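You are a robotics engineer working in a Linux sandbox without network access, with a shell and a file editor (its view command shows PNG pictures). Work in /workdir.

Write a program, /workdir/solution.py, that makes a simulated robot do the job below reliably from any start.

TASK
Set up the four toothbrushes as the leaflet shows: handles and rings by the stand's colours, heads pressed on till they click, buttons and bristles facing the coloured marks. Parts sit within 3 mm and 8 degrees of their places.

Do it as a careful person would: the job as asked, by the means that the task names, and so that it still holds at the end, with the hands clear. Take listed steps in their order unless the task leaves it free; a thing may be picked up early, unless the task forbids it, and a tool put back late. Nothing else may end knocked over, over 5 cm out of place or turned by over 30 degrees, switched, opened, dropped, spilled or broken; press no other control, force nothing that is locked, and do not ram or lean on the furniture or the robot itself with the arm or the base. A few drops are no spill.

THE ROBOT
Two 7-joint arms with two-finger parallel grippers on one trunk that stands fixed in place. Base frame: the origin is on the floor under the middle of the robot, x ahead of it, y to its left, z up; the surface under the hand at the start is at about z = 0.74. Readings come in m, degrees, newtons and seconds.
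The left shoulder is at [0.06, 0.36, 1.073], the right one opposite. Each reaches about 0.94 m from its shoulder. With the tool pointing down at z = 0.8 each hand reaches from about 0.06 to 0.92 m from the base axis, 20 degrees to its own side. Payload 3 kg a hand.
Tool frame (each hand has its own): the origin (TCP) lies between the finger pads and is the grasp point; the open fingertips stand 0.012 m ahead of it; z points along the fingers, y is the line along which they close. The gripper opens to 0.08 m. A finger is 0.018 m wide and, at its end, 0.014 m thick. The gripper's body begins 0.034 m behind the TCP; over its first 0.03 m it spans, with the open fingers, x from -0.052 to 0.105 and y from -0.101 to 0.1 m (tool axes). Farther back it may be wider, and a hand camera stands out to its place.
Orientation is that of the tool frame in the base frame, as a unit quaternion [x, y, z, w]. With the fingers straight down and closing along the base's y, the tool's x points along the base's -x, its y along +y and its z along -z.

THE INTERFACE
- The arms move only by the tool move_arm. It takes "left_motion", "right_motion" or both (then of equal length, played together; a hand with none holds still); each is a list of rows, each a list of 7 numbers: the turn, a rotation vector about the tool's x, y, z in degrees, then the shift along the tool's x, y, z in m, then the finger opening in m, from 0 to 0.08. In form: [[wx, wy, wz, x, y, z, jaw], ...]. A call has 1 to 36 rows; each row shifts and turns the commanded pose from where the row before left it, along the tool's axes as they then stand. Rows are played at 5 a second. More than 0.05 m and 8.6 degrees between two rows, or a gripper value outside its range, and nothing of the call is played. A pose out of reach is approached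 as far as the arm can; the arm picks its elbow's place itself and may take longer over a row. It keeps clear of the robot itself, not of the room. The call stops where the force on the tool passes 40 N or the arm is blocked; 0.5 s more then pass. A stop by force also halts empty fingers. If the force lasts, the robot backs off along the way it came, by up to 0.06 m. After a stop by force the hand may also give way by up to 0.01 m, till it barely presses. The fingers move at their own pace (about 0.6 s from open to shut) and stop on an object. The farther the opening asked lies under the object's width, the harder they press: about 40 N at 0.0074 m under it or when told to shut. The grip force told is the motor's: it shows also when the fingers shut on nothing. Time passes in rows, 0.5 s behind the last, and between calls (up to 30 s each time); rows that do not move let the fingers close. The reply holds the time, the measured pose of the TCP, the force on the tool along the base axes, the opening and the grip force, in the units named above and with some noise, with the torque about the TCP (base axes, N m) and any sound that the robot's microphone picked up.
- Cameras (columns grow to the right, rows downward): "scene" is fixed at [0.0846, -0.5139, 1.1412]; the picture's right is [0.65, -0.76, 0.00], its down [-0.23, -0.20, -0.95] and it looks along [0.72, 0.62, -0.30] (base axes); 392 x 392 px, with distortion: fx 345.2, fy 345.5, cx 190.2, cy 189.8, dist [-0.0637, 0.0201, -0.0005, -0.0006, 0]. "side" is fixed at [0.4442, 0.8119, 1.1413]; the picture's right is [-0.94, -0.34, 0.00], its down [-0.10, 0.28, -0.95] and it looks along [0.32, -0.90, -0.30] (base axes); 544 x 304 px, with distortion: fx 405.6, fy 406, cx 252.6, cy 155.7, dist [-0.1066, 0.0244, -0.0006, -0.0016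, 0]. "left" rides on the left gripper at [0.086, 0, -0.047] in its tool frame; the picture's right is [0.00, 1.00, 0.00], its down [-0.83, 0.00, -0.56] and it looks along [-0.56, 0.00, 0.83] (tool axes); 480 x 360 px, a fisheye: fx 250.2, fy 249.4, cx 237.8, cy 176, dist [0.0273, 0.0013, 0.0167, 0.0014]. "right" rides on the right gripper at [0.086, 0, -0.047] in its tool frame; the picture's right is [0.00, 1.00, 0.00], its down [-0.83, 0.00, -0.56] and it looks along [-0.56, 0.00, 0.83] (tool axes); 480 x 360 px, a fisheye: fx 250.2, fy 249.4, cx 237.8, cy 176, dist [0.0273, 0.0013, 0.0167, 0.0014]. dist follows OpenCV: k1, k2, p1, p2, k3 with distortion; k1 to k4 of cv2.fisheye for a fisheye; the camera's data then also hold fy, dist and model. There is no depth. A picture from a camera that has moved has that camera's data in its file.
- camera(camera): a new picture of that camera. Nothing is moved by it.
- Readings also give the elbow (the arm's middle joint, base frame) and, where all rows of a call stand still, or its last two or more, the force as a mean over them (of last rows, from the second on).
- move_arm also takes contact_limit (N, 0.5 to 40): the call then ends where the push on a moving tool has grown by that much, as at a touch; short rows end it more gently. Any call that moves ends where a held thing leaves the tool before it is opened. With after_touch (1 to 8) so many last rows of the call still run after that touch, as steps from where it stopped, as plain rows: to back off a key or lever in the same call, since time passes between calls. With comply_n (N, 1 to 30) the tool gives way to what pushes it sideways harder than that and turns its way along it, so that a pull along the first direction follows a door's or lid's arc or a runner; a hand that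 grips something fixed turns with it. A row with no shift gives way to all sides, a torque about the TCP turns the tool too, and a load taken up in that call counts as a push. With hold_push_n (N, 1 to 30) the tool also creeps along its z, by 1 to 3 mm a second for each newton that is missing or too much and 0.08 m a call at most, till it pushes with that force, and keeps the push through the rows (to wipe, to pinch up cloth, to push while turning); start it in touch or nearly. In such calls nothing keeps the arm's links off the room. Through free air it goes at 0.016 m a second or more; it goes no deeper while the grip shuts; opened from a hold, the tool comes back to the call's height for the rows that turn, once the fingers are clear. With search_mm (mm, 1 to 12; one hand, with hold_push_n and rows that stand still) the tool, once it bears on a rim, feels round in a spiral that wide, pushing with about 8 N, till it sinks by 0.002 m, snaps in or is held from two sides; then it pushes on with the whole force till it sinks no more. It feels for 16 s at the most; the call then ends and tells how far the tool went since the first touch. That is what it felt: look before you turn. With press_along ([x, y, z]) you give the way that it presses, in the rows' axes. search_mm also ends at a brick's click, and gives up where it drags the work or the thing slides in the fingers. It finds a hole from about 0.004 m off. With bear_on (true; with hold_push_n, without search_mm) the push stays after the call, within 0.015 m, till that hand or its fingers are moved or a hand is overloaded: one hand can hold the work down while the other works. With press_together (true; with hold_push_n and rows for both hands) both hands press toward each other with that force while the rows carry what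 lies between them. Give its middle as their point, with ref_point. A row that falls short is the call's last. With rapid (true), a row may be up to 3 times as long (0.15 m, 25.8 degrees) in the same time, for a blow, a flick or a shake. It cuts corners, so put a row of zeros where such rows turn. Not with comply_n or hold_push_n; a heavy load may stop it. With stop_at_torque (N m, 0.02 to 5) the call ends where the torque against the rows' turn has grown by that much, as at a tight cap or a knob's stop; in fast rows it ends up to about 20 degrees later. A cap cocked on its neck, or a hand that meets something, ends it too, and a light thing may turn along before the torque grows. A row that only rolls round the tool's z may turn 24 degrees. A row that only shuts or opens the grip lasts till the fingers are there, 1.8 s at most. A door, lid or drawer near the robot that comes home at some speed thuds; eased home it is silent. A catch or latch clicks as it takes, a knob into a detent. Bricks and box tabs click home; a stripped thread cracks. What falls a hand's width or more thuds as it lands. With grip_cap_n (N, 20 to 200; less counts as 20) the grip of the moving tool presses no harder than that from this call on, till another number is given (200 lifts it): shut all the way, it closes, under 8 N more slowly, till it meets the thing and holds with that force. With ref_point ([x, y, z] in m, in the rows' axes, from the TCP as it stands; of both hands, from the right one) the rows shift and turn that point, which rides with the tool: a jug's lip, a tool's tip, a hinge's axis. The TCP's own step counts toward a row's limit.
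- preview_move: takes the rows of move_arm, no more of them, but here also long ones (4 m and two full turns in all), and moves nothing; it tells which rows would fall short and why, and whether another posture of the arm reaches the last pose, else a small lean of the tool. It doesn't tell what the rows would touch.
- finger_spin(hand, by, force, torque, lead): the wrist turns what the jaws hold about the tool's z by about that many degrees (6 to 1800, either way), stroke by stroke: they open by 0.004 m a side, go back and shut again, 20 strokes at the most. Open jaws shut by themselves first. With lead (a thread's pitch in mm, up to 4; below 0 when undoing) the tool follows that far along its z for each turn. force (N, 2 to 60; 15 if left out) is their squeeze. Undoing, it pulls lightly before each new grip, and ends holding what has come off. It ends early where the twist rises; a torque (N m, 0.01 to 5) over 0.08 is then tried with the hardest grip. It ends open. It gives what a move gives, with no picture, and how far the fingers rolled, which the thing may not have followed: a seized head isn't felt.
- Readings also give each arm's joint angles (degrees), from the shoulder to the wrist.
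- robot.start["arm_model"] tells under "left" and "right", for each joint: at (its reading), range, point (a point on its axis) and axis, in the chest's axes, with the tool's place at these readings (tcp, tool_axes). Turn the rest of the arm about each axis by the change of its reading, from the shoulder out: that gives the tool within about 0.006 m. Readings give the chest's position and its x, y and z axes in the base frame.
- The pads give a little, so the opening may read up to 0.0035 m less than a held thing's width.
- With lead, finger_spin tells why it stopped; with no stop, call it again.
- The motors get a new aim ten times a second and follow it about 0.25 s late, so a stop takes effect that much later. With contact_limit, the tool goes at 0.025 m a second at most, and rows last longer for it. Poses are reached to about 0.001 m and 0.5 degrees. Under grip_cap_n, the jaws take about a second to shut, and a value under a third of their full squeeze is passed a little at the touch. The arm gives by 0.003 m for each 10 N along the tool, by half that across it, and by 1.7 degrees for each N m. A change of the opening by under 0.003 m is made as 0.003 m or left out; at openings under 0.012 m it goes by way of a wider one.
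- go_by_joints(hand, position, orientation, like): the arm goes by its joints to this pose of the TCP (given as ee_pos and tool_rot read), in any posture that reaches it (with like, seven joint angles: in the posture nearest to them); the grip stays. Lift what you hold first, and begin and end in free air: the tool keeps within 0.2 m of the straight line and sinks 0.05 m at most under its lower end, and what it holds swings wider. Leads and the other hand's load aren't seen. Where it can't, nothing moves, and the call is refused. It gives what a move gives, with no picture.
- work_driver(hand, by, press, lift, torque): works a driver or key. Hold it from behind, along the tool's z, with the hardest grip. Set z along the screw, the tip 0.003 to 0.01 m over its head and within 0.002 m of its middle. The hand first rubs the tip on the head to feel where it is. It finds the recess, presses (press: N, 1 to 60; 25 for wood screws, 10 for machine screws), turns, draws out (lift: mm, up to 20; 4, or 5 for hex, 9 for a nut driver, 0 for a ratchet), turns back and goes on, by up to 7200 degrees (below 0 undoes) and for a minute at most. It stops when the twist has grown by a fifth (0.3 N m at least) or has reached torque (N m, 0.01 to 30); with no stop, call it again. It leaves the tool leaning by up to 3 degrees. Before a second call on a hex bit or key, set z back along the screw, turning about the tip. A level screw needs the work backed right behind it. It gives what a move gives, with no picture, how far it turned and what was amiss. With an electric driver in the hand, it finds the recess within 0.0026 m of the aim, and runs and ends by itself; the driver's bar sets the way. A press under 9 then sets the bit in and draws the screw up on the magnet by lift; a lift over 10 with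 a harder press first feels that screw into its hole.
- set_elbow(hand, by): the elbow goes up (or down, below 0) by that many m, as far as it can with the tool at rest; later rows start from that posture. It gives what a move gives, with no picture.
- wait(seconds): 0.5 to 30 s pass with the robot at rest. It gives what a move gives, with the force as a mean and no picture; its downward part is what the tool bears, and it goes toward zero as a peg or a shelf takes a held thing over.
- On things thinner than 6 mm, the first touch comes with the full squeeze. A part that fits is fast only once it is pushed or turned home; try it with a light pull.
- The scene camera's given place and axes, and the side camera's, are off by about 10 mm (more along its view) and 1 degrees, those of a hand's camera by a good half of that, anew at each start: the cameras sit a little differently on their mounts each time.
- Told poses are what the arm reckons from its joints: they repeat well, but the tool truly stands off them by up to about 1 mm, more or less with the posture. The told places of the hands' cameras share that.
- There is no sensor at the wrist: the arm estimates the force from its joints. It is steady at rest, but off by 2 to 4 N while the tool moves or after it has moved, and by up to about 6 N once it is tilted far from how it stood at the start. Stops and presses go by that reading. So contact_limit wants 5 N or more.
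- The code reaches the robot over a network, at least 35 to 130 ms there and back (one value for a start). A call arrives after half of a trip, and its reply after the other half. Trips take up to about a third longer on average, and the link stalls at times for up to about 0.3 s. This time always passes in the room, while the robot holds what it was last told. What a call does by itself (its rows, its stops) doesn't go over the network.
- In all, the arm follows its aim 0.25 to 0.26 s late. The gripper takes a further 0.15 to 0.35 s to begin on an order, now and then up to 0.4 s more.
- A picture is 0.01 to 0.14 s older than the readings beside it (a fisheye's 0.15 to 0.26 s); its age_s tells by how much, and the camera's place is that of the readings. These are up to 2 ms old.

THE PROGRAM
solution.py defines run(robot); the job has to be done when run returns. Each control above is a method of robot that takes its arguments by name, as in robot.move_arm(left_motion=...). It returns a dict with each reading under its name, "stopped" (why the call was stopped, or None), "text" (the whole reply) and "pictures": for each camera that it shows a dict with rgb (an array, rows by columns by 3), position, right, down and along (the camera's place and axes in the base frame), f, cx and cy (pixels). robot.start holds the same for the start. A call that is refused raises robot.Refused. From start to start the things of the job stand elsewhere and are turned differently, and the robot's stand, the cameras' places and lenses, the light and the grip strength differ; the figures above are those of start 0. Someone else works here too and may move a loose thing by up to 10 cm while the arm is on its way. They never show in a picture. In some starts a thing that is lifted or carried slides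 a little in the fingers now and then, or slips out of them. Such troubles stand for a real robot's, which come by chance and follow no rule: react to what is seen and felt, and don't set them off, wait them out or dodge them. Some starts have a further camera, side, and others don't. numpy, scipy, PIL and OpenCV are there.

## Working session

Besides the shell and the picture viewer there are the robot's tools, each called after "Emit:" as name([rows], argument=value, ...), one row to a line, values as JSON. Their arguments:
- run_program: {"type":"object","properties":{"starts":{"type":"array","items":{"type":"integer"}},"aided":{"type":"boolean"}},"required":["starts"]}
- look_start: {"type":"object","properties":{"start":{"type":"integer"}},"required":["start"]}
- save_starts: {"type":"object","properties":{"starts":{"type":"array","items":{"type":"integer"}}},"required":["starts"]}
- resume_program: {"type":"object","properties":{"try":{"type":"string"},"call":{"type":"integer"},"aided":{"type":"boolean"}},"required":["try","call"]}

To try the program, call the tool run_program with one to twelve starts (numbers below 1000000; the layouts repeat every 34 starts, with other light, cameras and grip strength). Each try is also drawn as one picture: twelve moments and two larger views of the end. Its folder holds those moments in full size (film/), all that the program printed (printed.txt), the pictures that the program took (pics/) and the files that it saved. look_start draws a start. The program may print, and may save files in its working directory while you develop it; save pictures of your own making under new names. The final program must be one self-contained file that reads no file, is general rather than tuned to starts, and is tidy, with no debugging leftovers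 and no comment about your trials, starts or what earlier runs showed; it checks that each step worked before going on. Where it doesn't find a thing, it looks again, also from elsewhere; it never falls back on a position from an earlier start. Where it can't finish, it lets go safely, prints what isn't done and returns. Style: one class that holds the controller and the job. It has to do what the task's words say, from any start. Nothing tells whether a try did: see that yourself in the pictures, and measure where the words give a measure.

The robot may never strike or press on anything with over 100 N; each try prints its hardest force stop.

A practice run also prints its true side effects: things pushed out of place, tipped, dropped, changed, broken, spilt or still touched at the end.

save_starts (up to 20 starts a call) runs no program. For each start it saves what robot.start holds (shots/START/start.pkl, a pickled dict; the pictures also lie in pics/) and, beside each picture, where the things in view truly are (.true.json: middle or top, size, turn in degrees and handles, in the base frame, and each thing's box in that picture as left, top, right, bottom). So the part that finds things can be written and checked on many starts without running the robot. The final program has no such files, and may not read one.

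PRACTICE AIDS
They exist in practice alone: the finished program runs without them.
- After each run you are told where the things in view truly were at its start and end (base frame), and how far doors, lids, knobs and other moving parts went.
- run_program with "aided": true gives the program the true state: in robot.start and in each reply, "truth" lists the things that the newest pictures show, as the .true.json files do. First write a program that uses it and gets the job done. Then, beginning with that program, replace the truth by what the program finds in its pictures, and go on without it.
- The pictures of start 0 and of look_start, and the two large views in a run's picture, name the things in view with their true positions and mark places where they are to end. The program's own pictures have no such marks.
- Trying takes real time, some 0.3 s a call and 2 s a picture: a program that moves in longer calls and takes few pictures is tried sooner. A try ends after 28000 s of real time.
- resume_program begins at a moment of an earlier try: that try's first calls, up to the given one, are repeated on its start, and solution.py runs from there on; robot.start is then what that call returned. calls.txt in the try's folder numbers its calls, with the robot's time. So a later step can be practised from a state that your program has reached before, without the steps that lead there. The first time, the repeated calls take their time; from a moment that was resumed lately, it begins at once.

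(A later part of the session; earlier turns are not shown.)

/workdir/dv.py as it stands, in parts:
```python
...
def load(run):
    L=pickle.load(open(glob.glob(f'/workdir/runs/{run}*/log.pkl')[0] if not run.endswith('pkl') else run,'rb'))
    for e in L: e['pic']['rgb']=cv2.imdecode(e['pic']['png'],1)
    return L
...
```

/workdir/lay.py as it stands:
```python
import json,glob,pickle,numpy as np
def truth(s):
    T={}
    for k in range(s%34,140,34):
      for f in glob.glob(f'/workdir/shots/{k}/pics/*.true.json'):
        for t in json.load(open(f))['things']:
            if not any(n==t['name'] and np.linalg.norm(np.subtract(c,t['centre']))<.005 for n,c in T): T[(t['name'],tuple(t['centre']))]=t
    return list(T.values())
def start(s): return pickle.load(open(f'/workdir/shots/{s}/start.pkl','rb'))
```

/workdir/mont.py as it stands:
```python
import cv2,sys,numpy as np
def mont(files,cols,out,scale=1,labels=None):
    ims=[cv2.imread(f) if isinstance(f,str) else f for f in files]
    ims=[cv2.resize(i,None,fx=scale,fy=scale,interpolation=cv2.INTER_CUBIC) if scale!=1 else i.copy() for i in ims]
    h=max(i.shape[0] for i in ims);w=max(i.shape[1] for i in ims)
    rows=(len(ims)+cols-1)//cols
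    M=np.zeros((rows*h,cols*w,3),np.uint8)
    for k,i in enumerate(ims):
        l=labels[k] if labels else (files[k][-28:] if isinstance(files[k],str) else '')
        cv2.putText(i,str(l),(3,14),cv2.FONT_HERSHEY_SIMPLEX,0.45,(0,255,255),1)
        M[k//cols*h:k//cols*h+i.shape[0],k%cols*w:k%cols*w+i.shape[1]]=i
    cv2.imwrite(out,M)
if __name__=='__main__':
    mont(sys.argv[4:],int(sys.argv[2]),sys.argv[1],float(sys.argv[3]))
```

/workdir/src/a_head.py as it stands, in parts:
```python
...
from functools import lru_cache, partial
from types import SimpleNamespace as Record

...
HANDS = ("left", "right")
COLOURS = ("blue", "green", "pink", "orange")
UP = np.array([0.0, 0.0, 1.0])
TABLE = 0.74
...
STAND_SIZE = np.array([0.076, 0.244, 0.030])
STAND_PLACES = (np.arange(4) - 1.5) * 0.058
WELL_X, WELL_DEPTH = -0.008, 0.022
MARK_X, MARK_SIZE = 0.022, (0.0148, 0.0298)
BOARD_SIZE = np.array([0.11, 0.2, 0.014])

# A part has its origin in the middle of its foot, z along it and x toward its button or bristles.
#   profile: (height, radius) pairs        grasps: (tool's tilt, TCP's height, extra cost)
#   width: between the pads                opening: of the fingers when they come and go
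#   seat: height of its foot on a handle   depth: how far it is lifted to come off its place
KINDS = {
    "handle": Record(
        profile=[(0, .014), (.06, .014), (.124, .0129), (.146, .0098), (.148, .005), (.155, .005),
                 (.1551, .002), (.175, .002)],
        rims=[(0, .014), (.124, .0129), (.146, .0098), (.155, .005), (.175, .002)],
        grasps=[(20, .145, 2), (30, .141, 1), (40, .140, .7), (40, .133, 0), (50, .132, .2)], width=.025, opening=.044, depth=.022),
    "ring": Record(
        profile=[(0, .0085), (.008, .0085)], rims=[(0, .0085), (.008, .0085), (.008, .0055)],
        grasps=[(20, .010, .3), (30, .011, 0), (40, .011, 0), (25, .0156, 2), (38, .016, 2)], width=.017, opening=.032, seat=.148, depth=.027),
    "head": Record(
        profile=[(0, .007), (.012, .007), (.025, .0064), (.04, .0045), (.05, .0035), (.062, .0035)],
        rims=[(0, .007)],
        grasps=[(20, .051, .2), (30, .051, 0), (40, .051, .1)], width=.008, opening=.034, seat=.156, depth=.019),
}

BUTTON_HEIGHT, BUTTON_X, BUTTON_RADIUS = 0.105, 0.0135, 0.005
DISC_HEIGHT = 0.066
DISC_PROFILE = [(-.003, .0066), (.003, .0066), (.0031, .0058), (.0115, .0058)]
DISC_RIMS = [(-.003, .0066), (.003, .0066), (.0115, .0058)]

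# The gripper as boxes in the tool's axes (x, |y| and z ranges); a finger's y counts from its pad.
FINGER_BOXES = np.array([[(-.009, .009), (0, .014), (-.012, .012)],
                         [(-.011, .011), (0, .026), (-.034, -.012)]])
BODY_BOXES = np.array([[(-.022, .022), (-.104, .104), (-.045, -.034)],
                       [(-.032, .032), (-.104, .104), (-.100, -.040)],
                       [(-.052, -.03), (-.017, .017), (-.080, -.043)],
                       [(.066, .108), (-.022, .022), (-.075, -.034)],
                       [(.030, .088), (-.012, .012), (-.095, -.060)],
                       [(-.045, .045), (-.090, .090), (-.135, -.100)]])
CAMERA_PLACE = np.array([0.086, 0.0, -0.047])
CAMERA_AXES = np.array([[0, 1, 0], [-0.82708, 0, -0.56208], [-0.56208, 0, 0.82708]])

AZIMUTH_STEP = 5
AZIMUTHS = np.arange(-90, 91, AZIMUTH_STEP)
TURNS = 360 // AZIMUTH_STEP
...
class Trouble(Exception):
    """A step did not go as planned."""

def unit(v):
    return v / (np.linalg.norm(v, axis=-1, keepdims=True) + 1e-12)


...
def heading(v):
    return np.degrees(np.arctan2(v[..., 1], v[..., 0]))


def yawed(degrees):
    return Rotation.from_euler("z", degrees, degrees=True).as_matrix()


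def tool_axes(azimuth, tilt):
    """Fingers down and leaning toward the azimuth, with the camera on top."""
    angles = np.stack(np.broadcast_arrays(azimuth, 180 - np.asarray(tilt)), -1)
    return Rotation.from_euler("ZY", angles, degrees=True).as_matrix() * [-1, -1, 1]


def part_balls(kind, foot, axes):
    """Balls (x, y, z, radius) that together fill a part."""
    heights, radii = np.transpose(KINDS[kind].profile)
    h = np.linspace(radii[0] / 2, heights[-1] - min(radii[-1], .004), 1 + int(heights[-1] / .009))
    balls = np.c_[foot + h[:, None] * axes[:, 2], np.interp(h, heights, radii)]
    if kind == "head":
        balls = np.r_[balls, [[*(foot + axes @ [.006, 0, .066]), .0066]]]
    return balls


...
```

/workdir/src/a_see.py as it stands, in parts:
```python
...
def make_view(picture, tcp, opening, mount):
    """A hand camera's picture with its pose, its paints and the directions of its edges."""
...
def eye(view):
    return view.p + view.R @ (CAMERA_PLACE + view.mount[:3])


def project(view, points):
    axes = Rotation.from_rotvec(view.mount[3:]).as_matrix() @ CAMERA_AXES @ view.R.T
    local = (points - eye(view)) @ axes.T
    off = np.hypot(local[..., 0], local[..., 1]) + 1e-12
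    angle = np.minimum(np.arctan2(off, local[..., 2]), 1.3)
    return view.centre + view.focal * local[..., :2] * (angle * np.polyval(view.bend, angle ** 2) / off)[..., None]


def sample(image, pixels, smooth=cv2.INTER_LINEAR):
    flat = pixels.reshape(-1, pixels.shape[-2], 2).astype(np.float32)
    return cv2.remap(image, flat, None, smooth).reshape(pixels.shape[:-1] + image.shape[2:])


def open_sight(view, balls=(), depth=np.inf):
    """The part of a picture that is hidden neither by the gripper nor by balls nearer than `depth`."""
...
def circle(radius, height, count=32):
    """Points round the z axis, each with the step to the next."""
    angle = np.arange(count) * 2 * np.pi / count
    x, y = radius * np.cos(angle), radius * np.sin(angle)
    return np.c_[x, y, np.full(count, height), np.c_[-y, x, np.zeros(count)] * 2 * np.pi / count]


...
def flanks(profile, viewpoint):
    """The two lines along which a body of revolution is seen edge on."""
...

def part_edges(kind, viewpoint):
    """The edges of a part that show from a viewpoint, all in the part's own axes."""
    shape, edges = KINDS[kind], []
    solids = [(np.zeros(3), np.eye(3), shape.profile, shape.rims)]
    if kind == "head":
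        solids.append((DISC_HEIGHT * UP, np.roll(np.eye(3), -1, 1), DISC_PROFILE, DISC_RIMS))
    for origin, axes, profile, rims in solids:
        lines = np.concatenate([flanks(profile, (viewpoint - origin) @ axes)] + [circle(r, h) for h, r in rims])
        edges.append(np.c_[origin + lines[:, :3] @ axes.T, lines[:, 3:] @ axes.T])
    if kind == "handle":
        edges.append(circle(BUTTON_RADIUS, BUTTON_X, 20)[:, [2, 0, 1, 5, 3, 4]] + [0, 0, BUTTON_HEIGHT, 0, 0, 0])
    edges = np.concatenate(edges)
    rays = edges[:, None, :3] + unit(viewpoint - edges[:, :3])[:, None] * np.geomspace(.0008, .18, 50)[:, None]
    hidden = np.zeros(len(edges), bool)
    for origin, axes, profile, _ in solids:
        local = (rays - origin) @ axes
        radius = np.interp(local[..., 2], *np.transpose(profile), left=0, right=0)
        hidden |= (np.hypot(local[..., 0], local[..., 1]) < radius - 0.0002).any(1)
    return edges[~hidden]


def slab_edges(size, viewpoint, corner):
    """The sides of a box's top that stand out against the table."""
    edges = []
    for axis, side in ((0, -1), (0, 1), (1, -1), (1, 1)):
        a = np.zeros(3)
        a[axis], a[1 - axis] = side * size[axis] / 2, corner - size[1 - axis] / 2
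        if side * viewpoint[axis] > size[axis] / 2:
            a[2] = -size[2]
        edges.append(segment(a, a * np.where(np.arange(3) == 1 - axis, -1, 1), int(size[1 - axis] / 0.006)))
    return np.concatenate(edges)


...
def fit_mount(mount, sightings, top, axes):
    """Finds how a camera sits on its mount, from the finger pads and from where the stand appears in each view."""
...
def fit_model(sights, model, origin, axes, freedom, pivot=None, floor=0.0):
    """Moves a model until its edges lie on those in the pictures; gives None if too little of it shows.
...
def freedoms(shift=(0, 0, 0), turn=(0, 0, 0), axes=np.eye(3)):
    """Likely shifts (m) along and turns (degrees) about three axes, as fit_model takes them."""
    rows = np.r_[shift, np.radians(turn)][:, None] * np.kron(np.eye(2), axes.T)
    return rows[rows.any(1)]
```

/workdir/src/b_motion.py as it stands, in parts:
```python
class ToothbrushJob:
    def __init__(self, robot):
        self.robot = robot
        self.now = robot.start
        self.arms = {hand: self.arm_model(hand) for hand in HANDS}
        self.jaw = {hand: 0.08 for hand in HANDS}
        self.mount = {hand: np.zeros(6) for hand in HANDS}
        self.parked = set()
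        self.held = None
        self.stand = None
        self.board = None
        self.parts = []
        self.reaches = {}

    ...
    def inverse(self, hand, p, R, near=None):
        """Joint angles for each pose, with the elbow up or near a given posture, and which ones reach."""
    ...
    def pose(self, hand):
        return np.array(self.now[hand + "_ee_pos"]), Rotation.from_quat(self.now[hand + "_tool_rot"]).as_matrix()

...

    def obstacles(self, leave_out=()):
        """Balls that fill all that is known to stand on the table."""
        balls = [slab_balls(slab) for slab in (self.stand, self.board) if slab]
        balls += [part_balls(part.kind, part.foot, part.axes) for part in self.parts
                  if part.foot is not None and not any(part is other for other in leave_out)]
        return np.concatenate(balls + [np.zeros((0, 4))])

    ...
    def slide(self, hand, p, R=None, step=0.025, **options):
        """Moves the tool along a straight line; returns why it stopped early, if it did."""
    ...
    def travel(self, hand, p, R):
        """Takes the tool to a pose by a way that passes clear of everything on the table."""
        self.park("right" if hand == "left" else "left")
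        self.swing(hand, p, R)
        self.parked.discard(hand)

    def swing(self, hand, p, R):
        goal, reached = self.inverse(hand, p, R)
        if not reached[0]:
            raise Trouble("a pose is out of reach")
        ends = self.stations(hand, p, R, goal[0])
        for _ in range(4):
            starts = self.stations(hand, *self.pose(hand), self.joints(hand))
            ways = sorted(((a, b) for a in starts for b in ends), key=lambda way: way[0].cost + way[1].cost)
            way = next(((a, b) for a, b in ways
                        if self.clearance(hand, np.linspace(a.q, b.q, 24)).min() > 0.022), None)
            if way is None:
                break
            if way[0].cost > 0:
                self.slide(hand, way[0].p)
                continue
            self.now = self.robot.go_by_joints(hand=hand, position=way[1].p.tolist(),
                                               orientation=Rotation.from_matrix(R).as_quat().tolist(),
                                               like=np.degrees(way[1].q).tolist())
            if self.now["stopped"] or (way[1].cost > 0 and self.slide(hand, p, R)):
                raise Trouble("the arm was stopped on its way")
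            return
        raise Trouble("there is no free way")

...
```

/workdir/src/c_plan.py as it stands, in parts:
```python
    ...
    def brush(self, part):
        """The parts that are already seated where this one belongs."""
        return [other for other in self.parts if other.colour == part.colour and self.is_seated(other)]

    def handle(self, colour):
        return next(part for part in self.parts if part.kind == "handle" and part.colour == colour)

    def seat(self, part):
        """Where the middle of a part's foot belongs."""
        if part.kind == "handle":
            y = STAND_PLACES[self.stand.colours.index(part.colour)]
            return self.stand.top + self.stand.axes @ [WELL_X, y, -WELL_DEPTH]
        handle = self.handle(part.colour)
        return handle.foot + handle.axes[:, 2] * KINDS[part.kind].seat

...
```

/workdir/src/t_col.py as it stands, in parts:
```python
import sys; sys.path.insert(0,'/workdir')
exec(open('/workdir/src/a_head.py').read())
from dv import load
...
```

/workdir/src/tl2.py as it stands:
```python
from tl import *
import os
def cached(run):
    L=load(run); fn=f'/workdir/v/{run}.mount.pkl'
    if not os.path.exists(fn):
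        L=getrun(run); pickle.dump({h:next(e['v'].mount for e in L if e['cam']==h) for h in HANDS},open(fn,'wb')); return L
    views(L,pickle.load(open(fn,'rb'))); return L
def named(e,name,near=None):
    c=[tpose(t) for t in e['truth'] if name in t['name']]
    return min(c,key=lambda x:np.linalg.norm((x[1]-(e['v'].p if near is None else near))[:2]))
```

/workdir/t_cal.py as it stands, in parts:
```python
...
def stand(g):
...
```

View /workdir/v/a.png

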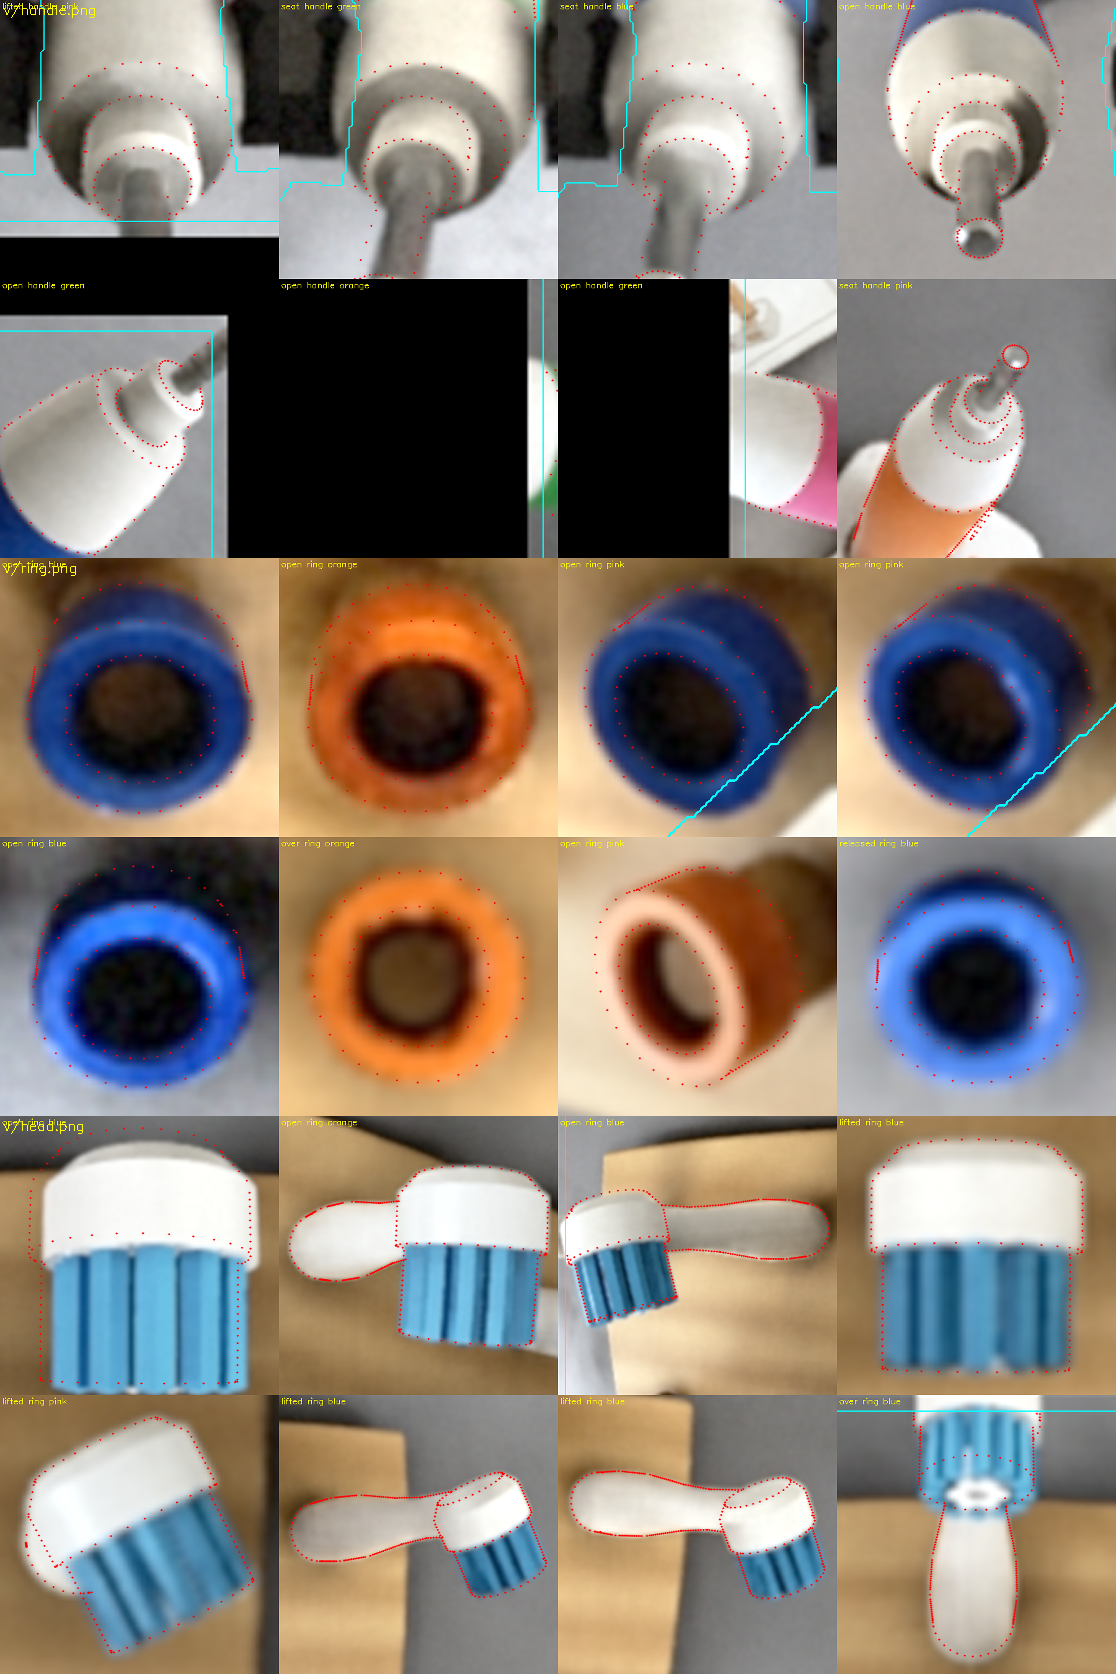

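```bash
cd /workdir; python - <<'E'
import re
s=open('src/a_head.py').read()
a=s.index('# A part has its origin'); b=s.index('# The gripper as boxes')
s=s[:a]+'''# A part has its origin in the middle of its foot, z along it and x toward its button or bristles.
#   profile, rims, painted: (height, radius) pairs of its outline, its round edges and its coloured skin
#   grasps: (tool's tilt, TCP's height, extra cost)
#   width: between the pads                opening: of the fingers when they come and go
#   seat: height of its foot on a handle   depth: how far it is lifted to come off its place
KINDS = {
    "handle": Record(
        profile=[(0, .0137), (.06, .0142), (.1284, .0127), (.139, .0112), (.1485, .0085), (.1486, .0051),
                 (.155, .0051), (.1563, .004), (.1564, .002), (.175, .002)],
        rims=[(0, .0137), (.1284, .0127), (.1485, .0085), (.1486, .0051), (.1563, .004), (.175, .002)],
        painted=[(.035, .014), (.06, .0142), (.085, .0137), (.115, .013)],
        grasps=[(20, .145, 2), (30, .141, 1), (40, .140, .7), (40, .133, 0), (50, .132, .2)],
        length=.175, width=.025, opening=.044, seat=0, depth=.022),
    "ring": Record(
        profile=[(0, .0083), (.008, .0084)],
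        rims=[(0, .0082), (.008, .0084), (.008, .0056)],
        painted=[(.008, .007)],
        grasps=[(20, .010, .3), (30, .011, 0), (40, .011, 0), (25, .0156, 2), (38, .016, 2)],
        length=.008, width=.017, opening=.032, seat=.148, depth=.027),
    "head": Record(
        profile=[(0, .007), (.012, .007), (.025, .0062), (.04, .0042), (.05, .0033), (.062, .0033)],
        rims=[(0, .007)],
        painted=[],
        grasps=[(20, .051, .2), (30, .051, 0), (40, .051, .1)],
        length=.0726, width=.008, opening=.034, seat=.156, depth=.019),
}
BUTTON_HEIGHT, BUTTON_X, BUTTON_RADIUS = 0.1015, 0.0144, 0.0054
DISC_HEIGHT = 0.066
DISC = Record(profile=[(-.0033, .005), (-.0013, .0066), (.003, .0066), (.0031, .0058), (.0103, .0058)],
              rims=[(-.0033, .005), (.003, .0066), (.0103, .0058)],
              painted=[(.0068, .0058), (.0103, .0045)])

'''+s[b:]
s=s.replace("balls = np.r_[balls, [[*(foot + axes @ [.006, 0, .066]), .0066]]]","balls = np.r_[balls, [[*(foot + axes @ [x, 0, DISC_HEIGHT]), .0068] for x in (.001, .006)]]")
open('src/a_head.py','w').write(s)
s=open('src/a_see.py').read()
a=s.index('def part_edges'); b=s.index('def slab_edges')
s=s[:a]+'''def solids(kind, lift=0.0):
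    """The bodies of revolution that make up a part, each with its origin and its axes."""
    bodies = [(KINDS[kind], lift * UP, np.eye(3))]
    return bodies + [(DISC, (lift + DISC_HEIGHT) * UP, np.roll(np.eye(3), -1, 1))] * (kind == "head")


def showing(lines, kind, company, viewpoint):
    """Those points of a part that are hidden neither by itself nor by the rest of its toothbrush."""
    rays = lines[:, None, :3] + unit(viewpoint - lines[:, :3])[:, None] * np.geomspace(.0008, .18, 50)[:, None]
    hidden = np.zeros(len(lines), bool)
    for other in (kind, *company):
        for body, origin, axes in solids(other, KINDS[other].seat - KINDS[kind].seat):
            local = (rays - origin) @ axes
            radius = np.interp(local[..., 2], *np.transpose(body.profile), left=0, right=0)
            hidden |= (np.hypot(local[..., 0], local[..., 1]) < radius - 0.0002).any(1)
    return lines[~hidden]


def part_edges(kind, company, viewpoint):
    """The edges of a part that show from a viewpoint, all in the part's own axes."""
    edges = []
    for body, origin, axes in solids(kind):
        lines = [flanks(body.profile, (viewpoint - origin) @ axes)] + [circle(r, h) for h, r in body.rims]
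        edges.append((np.concatenate(lines).reshape(-1, 2, 3) @ axes.T).reshape(-1, 6) + [*origin, 0, 0, 0])
    if kind == "handle" and viewpoint[0] > 0.3 * np.hypot(*viewpoint[:2]) + BUTTON_X:
        edges.append(circle(BUTTON_RADIUS, BUTTON_X, 20)[:, [2, 0, 1, 5, 3, 4]] + [0, 0, BUTTON_HEIGHT, 0, 0, 0])
    return showing(np.concatenate(edges), kind, company, viewpoint)


def part_skin(kind, company, viewpoint):
    """Points on the coloured skin of a part that show from a viewpoint."""
    points = [origin + circle(r, h, 16)[:, :3] @ axes.T for body, origin, axes in solids(kind) for h, r in body.painted]
    return showing(np.concatenate(points), kind, company, viewpoint)


'''+s[b:]
open('src/a_see.py','w').write(s)
s=open('src/tl.py').read().replace('.0023','.0017'); open('src/tl.py','w').write(s)
E
cat > src/t_k.py <<'E'
from t_plan import *
np.set_printoptions(suppress=True,linewidth=200,precision=3)
J=ToothbrushJob(Record(start=start(0))); print(np.degrees(J.arms['left'].limits).round().tolist())
for p in ((.45,.4,1.08),(.55,.4,1.08),(.55,.15,1.08),(.62,.1,.95),(.72,.35,1.08),(.7,.1,.86),(.8,.3,.86)):
    for az in (-20,10,40):
        print(p,az,end=' ')
        for t in (0,45,60,75,90):
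            q,ok=J.inverse('left',np.array(p),tool_axes(az,t)); print(t,np.degrees(q[0,1:]).round().astype(int).tolist() if ok[0] else '-',end=' ')
        print()
import lay
Y=[[t['yaw'] for t in truth(s) if n in t['name']] for s in range(34) for n in ('handle',)]; print(np.percentile(sum(Y,[]),[0,10,50,90,100]))
Y=[[t['yaw'] for t in truth(s) if n==t['name']] for s in range(34) for n in ('brush head',)]; print(np.percentile(sum(Y,[]),[0,10,50,90,100]))
E
python src/t_k.py | sed 's/, /,/g'
```

```text
[[-164.0,164.0],[-99.0,99.0],[-164.0,164.0],[6.0,174.0],[-164.0,164.0],[-33.0,179.0],[-209.0,119.0]]
(0.45,0.4,1.08) -20 0 [-28,-6,145,-3,63,-203] 45 [-59,-57,168,-55,21,-177] 60 [-47,-67,168,-82,-8,-159] 75 - 90 - 
(0.45,0.4,1.08) 10 0 [-28,0,145,0,63,-176] 45 [-48,-34,168,-73,19,-124] 60 - 75 - 90 - 
(0.45,0.4,1.08) 40 0 [-28,0,145,0,63,-146] 45 [-45,18,168,-37,22,-112] 60 [-46,21,168,-77,18,-74] 75 [-46,28,168,-103,28,-44] 90 - 
(0.55,0.4,1.08) -20 0 [-10,-9,129,-2,61,-203] 45 [-32,-53,156,-12,5,-203] 60 [-36,-70,161,-22,-16,-203] 75 - 90 - 
(0.55,0.4,1.08) 10 0 [-10,0,129,0,61,-175] 45 [-21,14,159,-2,-3,-171] 60 - 75 - 90 - 
(0.55,0.4,1.08) 40 0 [-10,0,129,0,61,-145] 45 [-32,49,153,-19,13,-121] 60 [-22,24,150,-89,26,-63] 75 [64,-96,162,11,-17,-121] 90 [85,-87,162,16,-22,-106] 
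(0.55,0.15,1.08) -20 0 [-3,0,121,0,62,-177] 45 [-13,13,152,-3,-4,-173] 60 - 75 - 90 - 
(0.55,0.15,1.08) 10 0 [-3,0,121,0,62,-147] 45 [-19,43,144,-46,16,-104] 60 [-13,12,142,-95,29,-62] 75 [61,-92,155,13,-20,-125] 90 [83,-86,155,18,-26,-109] 
(0.55,0.15,1.08) 40 0 [-3,0,121,0,62,-117] 45 [-7,12,132,-54,55,-74] 60 [-5,8,133,-71,63,-60] 75 [-1,1,134,-84,74,-49] 90 [90,-91,142,1,24,-92] 
(0.62,0.1,0.95) -20 0 [20,0,111,0,50,-175] 45 [18,-13,138,7,-20,-178] 60 - 75 - 90 - 
(0.62,0.1,0.95) 10 0 [20,0,111,0,50,-145] 45 [38,-66,134,4,-2,-131] 60 [56,-70,137,12,-15,-123] 75 [78,-73,137,16,-20,-108] 90 [93,-65,127,65,-23,-139] 
(0.62,0.1,0.95) 40 0 [20,0,111,0,50,-115] 45 [40,-67,122,-16,29,-89] 60 [61,-75,124,-6,26,-88] 75 [78,-78,124,-4,26,-82] 90 [93,-79,122,-5,30,-74] 
(0.72,0.35,1.08) -20 0 [19,0,91,0,70,-199] 45 [20,71,126,-3,5,-203] 60 [29,70,131,-13,-16,-201] 75 - 90 - 
(0.72,0.35,1.08) 10 0 [19,0,91,0,70,-169] 45 [9,-39,126,-28,3,-143] 60 [16,-40,131,25,-22,-186] 75 - 90 - 
(0.72,0.35,1.08) 40 0 [19,0,91,0,70,-139] 45 [9,-22,116,-55,33,-94] 60 [49,-84,126,2,6,-122] 75 [68,-86,129,7,-3,-114] 90 [90,-89,129,10,-7,-100] 
(0.7,0.1,0.86) -20 0 [39,0,93,0,48,-178] 45 [39,-4,119,2,-23,-178] 60 - 75 - 90 - 
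(0.7,0.1,0.86) 10 0 [39,0,93,0,48,-148] 45 [51,-48,117,4,-6,-129] 60 [68,-58,118,13,-17,-120] 75 [92,-69,118,17,-19,-100] 90 - 
(0.7,0.1,0.86) 40 0 [39,0,93,0,48,-118] 45 [54,-52,106,-11,25,-90] 60 [69,-63,107,-8,24,-82] 75 [85,-70,105,-8,26,-74] 90 [93,-72,102,-20,34,-58] 
(0.8,0.3,0.86) -20 0 [49,0,76,0,55,-195] 45 [48,26,107,-6,-13,-203] 60 - 75 - 90 - 
(0.8,0.3,0.86) 10 0 [49,0,76,0,55,-165] 45 [47,-25,107,4,-13,-157] 60 - 75 - 90 - 
(0.8,0.3,0.86) 40 0 [49,0,76,0,55,-135] 45 [57,-49,101,-5,11,-109] 60 [74,-63,103,0,5,-99] 75 [93,-73,103,2,4,-84] 90 [93,-75,98,-48,18,-35] 
[-163. -137.  -95.  -50.  -26.]
[-146.  -118.5  -83.   -48.   -27. ]
```

```bash
cd /workdir; cat >> src/a_see.py <<'E'


def covers(slab, spots):
    """Whether spots lie over a box."""
    if slab is None:
        return np.zeros(spots.shape[:-1], bool)
    return (np.abs((spots - slab.top) @ slab.axes)[..., :2] < slab.size[:2] / 2).all(-1)


def layer(sights, paint, heights):
    """How much of a paint the views show over each spot of the table's grid, at these heights."""
    total, seen = np.zeros((2, *GRID.shape[:2]), np.float32)
    for view, mask in sights:
        for height in heights:
            pixels = project(view, GRID + np.multiply.outer(height, UP))
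            total += sample(view.paints[paint] * mask, pixels)
            seen += sample(mask, pixels)
    return total / (seen + 0.5 * len(heights))


def peaks(shares, size, count):
    """The grid cells in the middle of the strongest patches of about this size."""
    shares = cv2.GaussianBlur(shares, (0, 0), size / CELL) - 0.5 * cv2.GaussianBlur(shares, (0, 0), 2.5 * size / CELL)
    cells = np.argwhere((shares == cv2.dilate(shares, np.ones((7, 7)))) & (shares > 0.03))
    return [tuple(cell) for cell in cells[np.argsort(-shares[tuple(cells.T)])[:count]]]


def fit_stand(sights, top, axes, doubt):
    """Fits the stand's outline and marks, starting from a pose that is off by about `doubt`."""
    return fit_model(sights, stand_edges, top, axes, freedoms((doubt, doubt, doubt / 2), (0, 0, 250 * doubt)))


def find_stand(sight):
    """Finds the stand in one view by its row of four marks."""
    height = TABLE + STAND_SIZE[2]
    marks = [(colour, GRID[cell] + height * UP) for colour in COLOURS
             for cell in peaks(layer([sight], colour, [height]), 0.008, 6)]
    stands = []
    for (_, first), (_, last) in permutations(marks, 2):
        if abs(np.linalg.norm(last - first) - np.ptp(STAND_PLACES)) > 0.02:
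            continue
        colours = [next((colour for colour, spot in marks if np.linalg.norm(spot - place) < 0.008), None)
                   for place in np.linspace(first, last, 4)]
        if set(colours) == set(COLOURS):
            axes = yawed(heading(last - first) - 90)
            fit = fit_model([sight], stand_edges, (first + last) / 2 - MARK_X * axes[:, 0], axes,
                            freedoms((.004, .004, .01), (1, 1, 1)))
            if fit and fit.support > 0.65:
                stands.append(Record(top=fit.origin * [1, 1, 0] + height * UP, axes=yawed(heading(fit.axes[:, 0])),
                                     size=STAND_SIZE, colours=colours, support=fit.support))
    return max(stands, key=lambda stand: stand.support, default=None)


def find_board(sights):
    """Finds the wooden board that holds the rings and the heads."""
    height = TABLE + BOARD_SIZE[2]
    wood = cv2.morphologyEx((layer(sights, "wood", [height]) > 0.4).astype(np.uint8), cv2.MORPH_CLOSE, np.ones((5, 5)))
    for outline in sorted(cv2.findContours(wood, cv2.RETR_EXTERNAL, cv2.CHAIN_APPROX_SIMPLE)[0],
                          key=cv2.contourArea, reverse=True)[:3]:
        middle, size, angle = cv2.minAreaRect(GRID[outline[:, 0, 1], outline[:, 0, 0], :2].astype(np.float32) * 1000)
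        if np.abs(np.sort(size) / 1000 - BOARD_SIZE[:2]).max() < 0.025:
            return Record(top=np.r_[np.array(middle) / 1000, height], axes=yawed(angle + 90 * (size[0] > size[1])),
                          size=BOARD_SIZE)
    return None


def find_button(sights, colour, foot):
    """The heading of an upright handle's button, a pale spot in its skin, and how clearly it shows."""
    headings = np.arange(0, 360, 3)
    outward = np.c_[np.cos(np.radians(headings)), np.sin(np.radians(headings)), np.zeros(len(headings))]
    middles = foot + BUTTON_HEIGHT * UP + BUTTON_X * outward
    spread = circle(BUTTON_RADIUS, 0, 8)
    spread = spread[:, :1] * np.cross(UP, outward)[:, None] + spread[:, 1:2] * UP
    total, seen = np.zeros((2, len(headings)))
    for view, mask in sights:
        ray = eye(view) - middles
        weight = np.clip((unit(ray) * outward).sum(1) - 0.15, 0, 1) * (0.3 / np.linalg.norm(ray, axis=1)) ** 2
        weight *= sample(mask, project(view, middles))
        spot = sample(view.pale, project(view, middles[:, None] + 0.5 * spread)).mean(1)
        skin = sample(view.pale, project(view, middles[:, None] + np.array([[-.013], [.013]]) * UP)).max(1)
        total, seen = total + weight * (spot - skin), seen + weight
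    contrast = total / (seen + 0.15)
    return headings[contrast.argmax()], contrast.max()
E
python - <<'E'
s=open('/workdir/src/a_head.py').read()
s=s.replace("from types import","from itertools import permutations, product\nfrom types import")
s=s.replace("BOARD_SIZE = np.array([0.11, 0.2, 0.014])\n","BOARD_SIZE = np.array([0.11, 0.2, 0.014])\nPEG_HEIGHT = 0.010\n")
s=s.replace("AZIMUTH_STEP = 5\n",'''# The spots of the table at which things are searched for.
CELL = 0.003
GRID = np.stack(np.meshgrid(np.arange(.44, 1.14, CELL), np.arange(-.7, .8, CELL), [0], indexing="ij"), -1)[:, :, 0]

# Stances of the left hand for pictures; those of the right hand mirror them. An azimuth near 180 makes the
# camera look ahead. Overviews are (x, y, z, azimuth, tilt), the others (distance, azimuth, tilt).
OVERVIEWS = [[(.55, .42, 1.1, 180, 0), (.55, .1, 1.1, 180, 0), (.72, .33, 1.08, 0, 35)],
             [(.62, .58, 1.1, 140, 0), (.68, .25, 1.08, 180, -10), (.64, -.02, 1.1, 210, 0),
              (.84, .4, 1.1, 10, 10), (.82, .1, 1.1, 0, 10)]]
STAND_VIEWS = [[(.45, -20, 42), (.32, -35, 40), (.32, 10, 42), (.31, -15, 22)],
               [(.4, 5, 30), (.33, -30, 25), (.33, 25, 35)]]
FRONT_VIEWS = [(.25, 150, -10), (.25, 200, -10)]

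AZIMUTH_STEP = 5
''')
open('/workdir/src/a_head.py','w').write(s)
E
cat > src/d_look.py <<'E'
    # ------------------------------------------------------------------ looking

    def look(self, hand):
        self.now = self.robot.wait(seconds=0.5)
        picture = self.robot.camera(camera=hand)["pictures"][hand]
        return make_view(picture, self.now[hand + "_ee_pos"], self.now[hand + "_width"], self.mount[hand])

    def tour(self, hand, poses):
        """Takes a picture from each of these poses that the hand can get to."""
        views = []
        for p, R in poses:
            try:
                self.travel(hand, p, R)
            except NoWay:
                continue
            views.append(self.look(hand))
        return views

    def look_at(self, hand, target, stances):
        turns = [(distance, tool_axes(self.arms[hand].side * azimuth, tilt)) for distance, azimuth, tilt in stances]
        return self.tour(hand, [(target - R @ (CAMERA_PLACE + distance * CAMERA_AXES[2]), R) for distance, R in turns])

    def sights(self, views, leave_out=(), behind=None):
        """Pairs the views with masks that leave out the known parts, or those of them that hide a point."""
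        balls = self.obstacles(leave_out, slabs=False)
        return [(view, open_sight(view, balls, np.inf if behind is None else np.linalg.norm(eye(view) - behind)))
                for view in views]

    def ground(self, spots):
        return TABLE + STAND_SIZE[2] * covers(self.stand, spots) + BOARD_SIZE[2] * covers(self.board, spots)

    def fit_part(self, part, views, foot, axes, freedom, pivot=None):
        """Fits a part to the nearest views, starting from a pose; its score tells how well edges and paint agree."""
        on_brush = self.handle(part.colour).foot is not None and np.linalg.norm(foot - self.seat(part)) < 0.012
        company = [other for other in self.brush(part) if other is not part and on_brush]
        kinds, middle = [other.kind for other in company], foot + axes[:, 2] * KINDS[part.kind].length / 2
        views = [view for view in views if np.all(np.abs(project(view, middle) - view.centre) < view.centre + 10)]
        views = sorted(views, key=lambda view: np.linalg.norm(eye(view) - middle))[:6]
        sights = self.sights(views, [part, *company], foot)
        fit = fit_model(sights, partial(part_edges, part.kind, kinds), foot, axes, freedom,
                        middle if pivot is None else pivot, self.ground(foot) - 0.002)
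        if fit is None:
            return Record(score=0)
        painted, seen = 0.5, 1
        for view, mask in sights:
            skin = part_skin(part.kind, kinds, (eye(view) - fit.origin) @ fit.axes)
            if len(skin):
                pixels = project(view, fit.origin + skin @ fit.axes.T)
                painted += sample(view.paints[paint_of(part)] * mask, pixels).sum()
                seen += sample(mask, pixels).sum()
        return Record(foot=fit.origin, axes=fit.axes, sights=sights, support=fit.support, paint=painted / seen,
                      score=fit.support * min(1, 2 * painted / seen))

    def guesses(self, part, views, lying):
        """Poses in which a part's paint would lie where the views show that paint."""
        shape, sights = KINDS[part.kind], self.sights(views, [part])
        rests = [self.ground(GRID)]
        if part.kind == "handle" and not lying:
            rests = [rests[0] - WELL_DEPTH * covers(self.stand, GRID)]
        elif part.kind == "ring" and not lying:
            rests.append(rests[0] + PEG_HEIGHT * covers(self.board, GRID))
        headings = np.arange(0, 360, 20 if lying else 30 if part.kind == "head" else 360)
        rolls = (0, 80, -80) if lying and part.kind == "head" else (0,)
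        for rest in rests:
            heights = [shape.profile[0][1]] if lying else shape.paint_heights
            shares = layer(sights, paint_of(part), [rest + height for height in heights])
            size = shape.length / 6 if lying and part.kind == "handle" else shape.width / 3
            for cell, turn, roll in product(peaks(shares, size, 3), headings, rolls):
                axes = Rotation.from_euler("ZYZ", [turn, -90 * lying, roll], degrees=True).as_matrix()
                middle = GRID[cell] + (rest[cell] + np.mean(heights)) * UP
                yield middle - axes @ [.006 * (part.kind == "head"), 0, np.mean(shape.paint_heights)], axes

    def locate(self, part, views):
        """Finds a part in the views, wherever it stands or lies; its foot is None if it is not found."""
        last_seen = [] if part.foot is None else [(part.foot, part.axes)]
        others = [other.foot for other in self.parts if other is not part and other.kind == part.kind
                  and other.foot is not None]
        for poses in (last_seen, self.guesses(part, views, False), self.guesses(part, views, True)):
            fits = [self.fit_part(part, views, foot, axes, self.play_of(part, axes, 2)) for foot, axes in poses
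                    if all(np.linalg.norm(foot - other) > 0.012 for other in others)]
            fit = max(fits, key=lambda fit: fit.score, default=Record(score=0))
            self.note("locate", part, fit, fits)
            if fit.score < 0.5:
                continue
            if part.kind == "handle" and is_upright(fit):
                facing, contrast = find_button(fit.sights, part.colour, fit.foot)
                self.note("button", part, facing, contrast)
                if contrast < 0.15:
                    break
                fit.axes = yawed(facing)
            fit = self.fit_part(part, views, fit.foot, fit.axes, self.play_of(part, fit.axes, 0.7))
            if fit.score > 0.4:
                part.foot, part.axes = fit.foot, fit.axes
                return
        part.foot = None

    @staticmethod
    def play_of(part, axes, doubt):
        """The ways in which a resting part may be off a pose, for a doubt of about 2 mm times `doubt`."""
        spin = 5 * (part.kind != "ring")
        if axes[2, 2] > 0.9:
            return doubt * freedoms((.002, .002, 0), (0, 0, spin))
        return doubt * np.r_[freedoms((.003, .003, .001), (0, 0, 4)), freedoms(turn=(1.5, 1.5, 2 * spin), axes=axes)]

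    def calibrate(self, hand, views):
        """Finds how a hand's camera sits on its mount, from views of the stand; adds to the views."""
        for stances in STAND_VIEWS:
            views += self.look_at(hand, self.stand.top, stances)
            sightings = []
            for sight in self.sights(views):
                fit = fit_model([sight], stand_edges, self.stand.top, self.stand.axes, freedoms((.007,) * 3, (1, 1, 1)))
                fit = fit and fit_model([sight], stand_edges, fit.origin, fit.axes, freedoms((.002, .002, .01), (3, 3, 1)))
                if fit and fit.support > 0.7 and fit.extent > 80:
                    sightings.append((sight[0], fit))
            if len(sightings) >= 4:
                top, axes, misfit, pads = fit_mount(self.mount[hand], sightings, self.stand.top, self.stand.axes)
                self.note("mount", hand, len(sightings), misfit, pads)
                if misfit < 40 * len(sightings):
                    self.stand.top, self.stand.axes = top * [1, 1, 0] + self.stand.top * UP, axes
                    self.calibrated.add(hand)
                    return

    def take_stock(self, views):
        """Updates the places of the stand, the board and all parts from the views."""
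        fit = fit_stand(self.sights(views), self.stand.top, self.stand.axes, 0.003)
        if fit and fit.support > 0.6:
            self.stand.top, self.stand.axes = fit.origin * [1, 1, 0] + self.stand.top * UP, fit.axes
        self.board = find_board(self.sights(views)) or self.board
        for part in self.parts:
            self.locate(part, views)

    def survey(self):
        """Looks the table over, from more places if need be, until everything on it is found."""
        views = {hand: [] for hand in HANDS}
        for hand in HANDS:
            p = self.pose(hand)[0]
            if p[2] < 1.06:
                self.slide(hand, np.r_[p[:2], 1.08])
        for stances in OVERVIEWS:
            for hand in HANDS:
                side = self.arms[hand].side
                views[hand] += self.tour(hand, [(np.array([x, side * y, z]), tool_axes(side * azimuth, tilt))
                                                for x, y, z, azimuth, tilt in stances])
                self.stand = self.stand or max(filter(None, map(find_stand, self.sights(views[hand]))),
                                               key=lambda stand: stand.support, default=None)
                if self.stand and hand not in self.calibrated:
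                    self.calibrate(hand, views[hand])
            if len(self.calibrated) == 2:
                self.take_stock(views["left"] + views["right"])
                if all(part.foot is not None for part in self.parts):
                    return

E
python - <<'E'
s=open('/workdir/src/a_head.py').read()
s=s.replace("""        painted=[(.035, .014), (.06, .0142), (.085, .0137), (.115, .013)],
""","""        painted=[(.035, .014), (.06, .0142), (.085, .0137), (.115, .013)], paint_heights=[.025, .064, .103],
""").replace("painted=[(.008, .007)],","painted=[(.008, .007)], paint_heights=[.006],").replace("painted=[],","painted=[], paint_heights=[.066],")
s=s.replace('''def unit(v):''','''class NoWay(Trouble):
    """An arm cannot get to a pose."""


def unit(v):''')
s=s.replace('''def part_balls(''','''def is_upright(part):
    return part.axes[2, 2] > 0.9


def paint_of(part):
    return "bristles" if part.kind == "head" else part.colour


def part_balls(''')
open('/workdir/src/a_head.py','w').write(s)
s=open('/workdir/src/b_motion.py').read()
s=s.replace("self.parts = []\n","self.parts = [Record(kind=kind, colour=colour, foot=None, axes=np.eye(3)) for kind in KINDS for colour in COLOURS]\n").replace("        self.held = None\n","        self.calibrated = set()\n        self.held = None\n",1)
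s=s.replace("def obstacles(self, leave_out=()):","def obstacles(self, leave_out=(), slabs=True):").replace("for slab in (self.stand, self.board) if slab]","for slab in (self.stand, self.board) if slab and slabs]")
s=s.replace('raise Trouble("a pose is out of reach")','raise NoWay("a pose is out of reach")').replace('raise Trouble("there is no free way")','raise NoWay("there is no free way")')
open('/workdir/src/b_motion.py','w').write(s)
E
cat > src/z_survey.py <<'E'


import pickle, traceback
class Dev(ToothbrushJob):
    log=[]
    def look(self,hand):
        self.now=self.robot.wait(seconds=.5)
        L=self.robot.camera(camera=hand); P=dict(L['pictures'][hand]); P['png']=cv2.imencode('.png',P.pop('rgb'))[1]
        self.log.append(dict(tag='survey',cam=hand,pic=P,truth=L.get('truth'),now={k:v for k,v in self.now.items() if k not in('pictures','truth','text')},held=None))
        return make_view(L['pictures'][hand], self.now[hand + "_ee_pos"], self.now[hand + "_width"], self.mount[hand])
    def note(self,tag,*a):
        if tag=='mount': print(a)
    def take_stock(self,views):
        for p in self.parts: p.foot=np.zeros(3)
def run(robot):
    J=Dev(robot)
    try: J.survey()
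    except Exception: traceback.print_exc(file=__import__('sys').stdout)
    print(len(J.log),J.now['time_s'])
    pickle.dump(J.log,open('log.pkl','wb'))
E
cat > mk.sh <<'E'
#!/bin/bash
cd /workdir/src; cat a_head.py a_see.py <(echo; echo) b_motion.py c_plan.py <(echo) d_look.py e_job.py $@ > ../solution.py
E
chmod +x mk.sh; ./mk.sh z_survey.py; python -m pyflakes solution.py 2>&1 | head; cat > src/t_s.py <<'E'
from tl2 import *
for r in ('012_start3','012_start6','012_start0'):
    L=load(r); M={h:np.zeros(6) for h in HANDS}; views(L[:12],M); st=named(L[2],'stand')
    for e in L[:11]:
        t=time.time(); s=find_stand((e['v'],open_sight(e['v']))); print(r,e['tag'],s and ((s.top-st[1]).round(3),s.colours,round(s.support,2),round(heading(s.axes[:,0]))),round(time.time()-t,2))
    print(find_board([(e['v'],open_sight(e['v'])) for e in L[6:11]]),named(L[7],'board'))
E
python src/t_s.py | cut -c1-200
```

```text
python3.13: No module named pyflakes
012_start3 survey (array([ 0.005, -0.001,  0.   ]), ['blue', 'green', 'pink', 'orange'], np.float64(0.97), 180) 0.08
012_start3 survey (array([0.004, 0.   , 0.   ]), ['blue', 'green', 'pink', 'orange'], np.float64(0.97), 180) 0.08
012_start3 cal (array([0.004, 0.001, 0.   ]), ['blue', 'green', 'pink', 'orange'], np.float64(0.97), 180) 0.07
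012_start3 cal (array([0.001, 0.003, 0.   ]), ['blue', 'green', 'pink', 'orange'], np.float64(0.97), 180) 0.09
012_start3 cal (array([0.004, 0.   , 0.   ]), ['blue', 'green', 'pink', 'orange'], np.float64(0.97), 180) 0.07
012_start3 cal (array([ 0.005, -0.   ,  0.   ]), ['blue', 'green', 'pink', 'orange'], np.float64(0.96), 180) 0.07
012_start3 survey (array([0.004, 0.001, 0.   ]), ['blue', 'green', 'pink', 'orange'], np.float64(0.98), 180) 0.06
012_start3 survey (array([0.001, 0.001, 0.   ]), ['blue', 'green', 'pink', 'orange'], np.float64(0.98), 180) 0.07
012_start3 cal (array([0.001, 0.001, 0.   ]), ['blue', 'green', 'pink', 'orange'], np.float64(0.98), 180) 0.07
012_start3 cal (array([ 0.002, -0.   ,  0.   ]), ['blue', 'green', 'pink', 'orange'], np.float64(0.98), 180) 0.07
012_start3 cal (array([-0.   ,  0.001,  0.   ]), ['blue', 'green', 'pink', 'orange'], np.float64(0.98), 180) 0.07
namespace(top=array([ 0.7658, -0.3019,  0.754 ]), axes=array([[ 0.9387, -0.3448,  0.    ],
       [ 0.3448,  0.9387,  0.    ],
       [ 0.    ,  0.    ,  1.    ]]), size=array([0.11 , 0.2  , 0.014])) ('board', array([ 0.764, -0.305,  0.754]), array([[-0.9397,  0.342 ,  0.    ],
       [-0.342 , -0.9397, -0.    ],
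       [-0.    ,  0.    ,  1.    ]]))
012_start6 survey (array([-0.   ,  0.003,  0.   ]), ['blue', 'green', 'pink', 'orange'], np.float64(0.99), 180) 0.06
012_start6 survey (array([0.004, 0.001, 0.   ]), ['blue', 'green', 'pink', 'orange'], np.float64(0.99), 180) 0.07
012_start6 cal (array([0.003, 0.001, 0.   ]), ['blue', 'green', 'pink', 'orange'], np.float64(0.98), 180) 0.07
012_start6 cal (array([0.005, 0.002, 0.   ]), ['blue', 'green', 'pink', 'orange'], np.float64(0.98), 180) 0.07
012_start6 cal (array([ 0.005, -0.002,  0.   ]), ['blue', 'green', 'pink', 'orange'], np.float64(0.98), 180) 0.07
012_start6 cal (array([-0.   ,  0.002,  0.   ]), ['blue', 'green', 'pink', 'orange'], np.float64(0.98), 180) 0.07
012_start6 survey (array([ 0.007, -0.01 ,  0.   ]), ['blue', 'green', 'pink', 'orange'], np.float64(0.98), 179) 0.06
012_start6 survey (array([ 0.007, -0.006,  0.   ]), ['blue', 'green', 'pink', 'orange'], np.float64(0.98), 179) 0.07
012_start6 cal (array([ 0.004, -0.004,  0.   ]), ['blue', 'green', 'pink', 'orange'], np.float64(0.98), 179) 0.07
012_start6 cal (array([ 0.003, -0.006,  0.   ]), ['blue', 'green', 'pink', 'orange'], np.float64(0.98), 179) 0.07
012_start6 cal (array([ 0.006, -0.002,  0.   ]), ['blue', 'green', 'pink', 'orange'], np.float64(0.98), 179) 0.07
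namespace(top=array([ 0.7605, -0.2238,  0.754 ]), axes=array([[ 0.9754, -0.2203,  0.    ],
       [ 0.2203,  0.9754,  0.    ],
       [ 0.    ,  0.    ,  1.    ]]), size=array([0.11 , 0.2  , 0.014])) ('board', array([ 0.759, -0.224,  0.754]), array([[-0.9744,  0.225 ,  0.    ],
       [-0.225 , -0.9744, -0.    ],
       [-0.    ,  0.    ,  1.    ]]))
012_start0 survey (array([ 0.002, -0.003,  0.   ]), ['blue', 'green', 'pink', 'orange'], np.float64(0.99), -180) 0.07
012_start0 survey (array([-0.001, -0.001,  0.   ]), ['blue', 'green', 'pink', 'orange'], np.float64(0.98), -180) 0.07
012_start0 cal (array([-0.001, -0.002,  0.   ]), ['blue', 'green', 'pink', 'orange'], np.float64(0.98), -180) 0.08
012_start0 cal (array([-0.002, -0.003,  0.   ]), ['blue', 'green', 'pink', 'orange'], np.float64(0.98), -180) 0.07
012_start0 cal (array([-0.003, -0.   ,  0.   ]), ['blue', 'green', 'pink', 'orange'], np.float64(0.98), -180) 0.09
012_start0 cal (array([ 0.001, -0.002,  0.   ]), ['blue', 'green', 'pink', 'orange'], np.float64(0.98), -180) 0.07
012_start0 survey (array([-0.  , -0.01,  0.  ]), ['blue', 'green', 'pink', 'orange'], np.float64(0.98), 180) 0.07
012_start0 survey (array([ 0.003, -0.005,  0.   ]), ['blue', 'green', 'pink', 'orange'], np.float64(0.98), 180) 0.07
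012_start0 cal (array([ 0.003, -0.004,  0.   ]), ['blue', 'green', 'pink', 'orange'], np.float64(0.98), 180) 0.07
012_start0 cal (array([ 0.003, -0.006,  0.   ]), ['blue', 'green', 'pink', 'orange'], np.float64(0.98), 180) 0.08
012_start0 cal (array([ 0.006, -0.002,  0.   ]), ['blue', 'green', 'pink', 'orange'], np.float64(0.98), 180) 0.08
namespace(top=array([ 0.7315, -0.2515,  0.754 ]), axes=array([[-0.9823, -0.1871,  0.    ],
       [ 0.1871, -0.9823,  0.    ],
       [ 0.    ,  0.    ,  1.    ]]), size=array([0.11 , 0.2  , 0.014])) ('board', array([ 0.727, -0.255,  0.754]), array([[-0.9848, -0.1736, -0.    ],
       [ 0.1736, -0.9848,  0.    ],
       [ 0.    , -0.    ,  1.    ]]))
```

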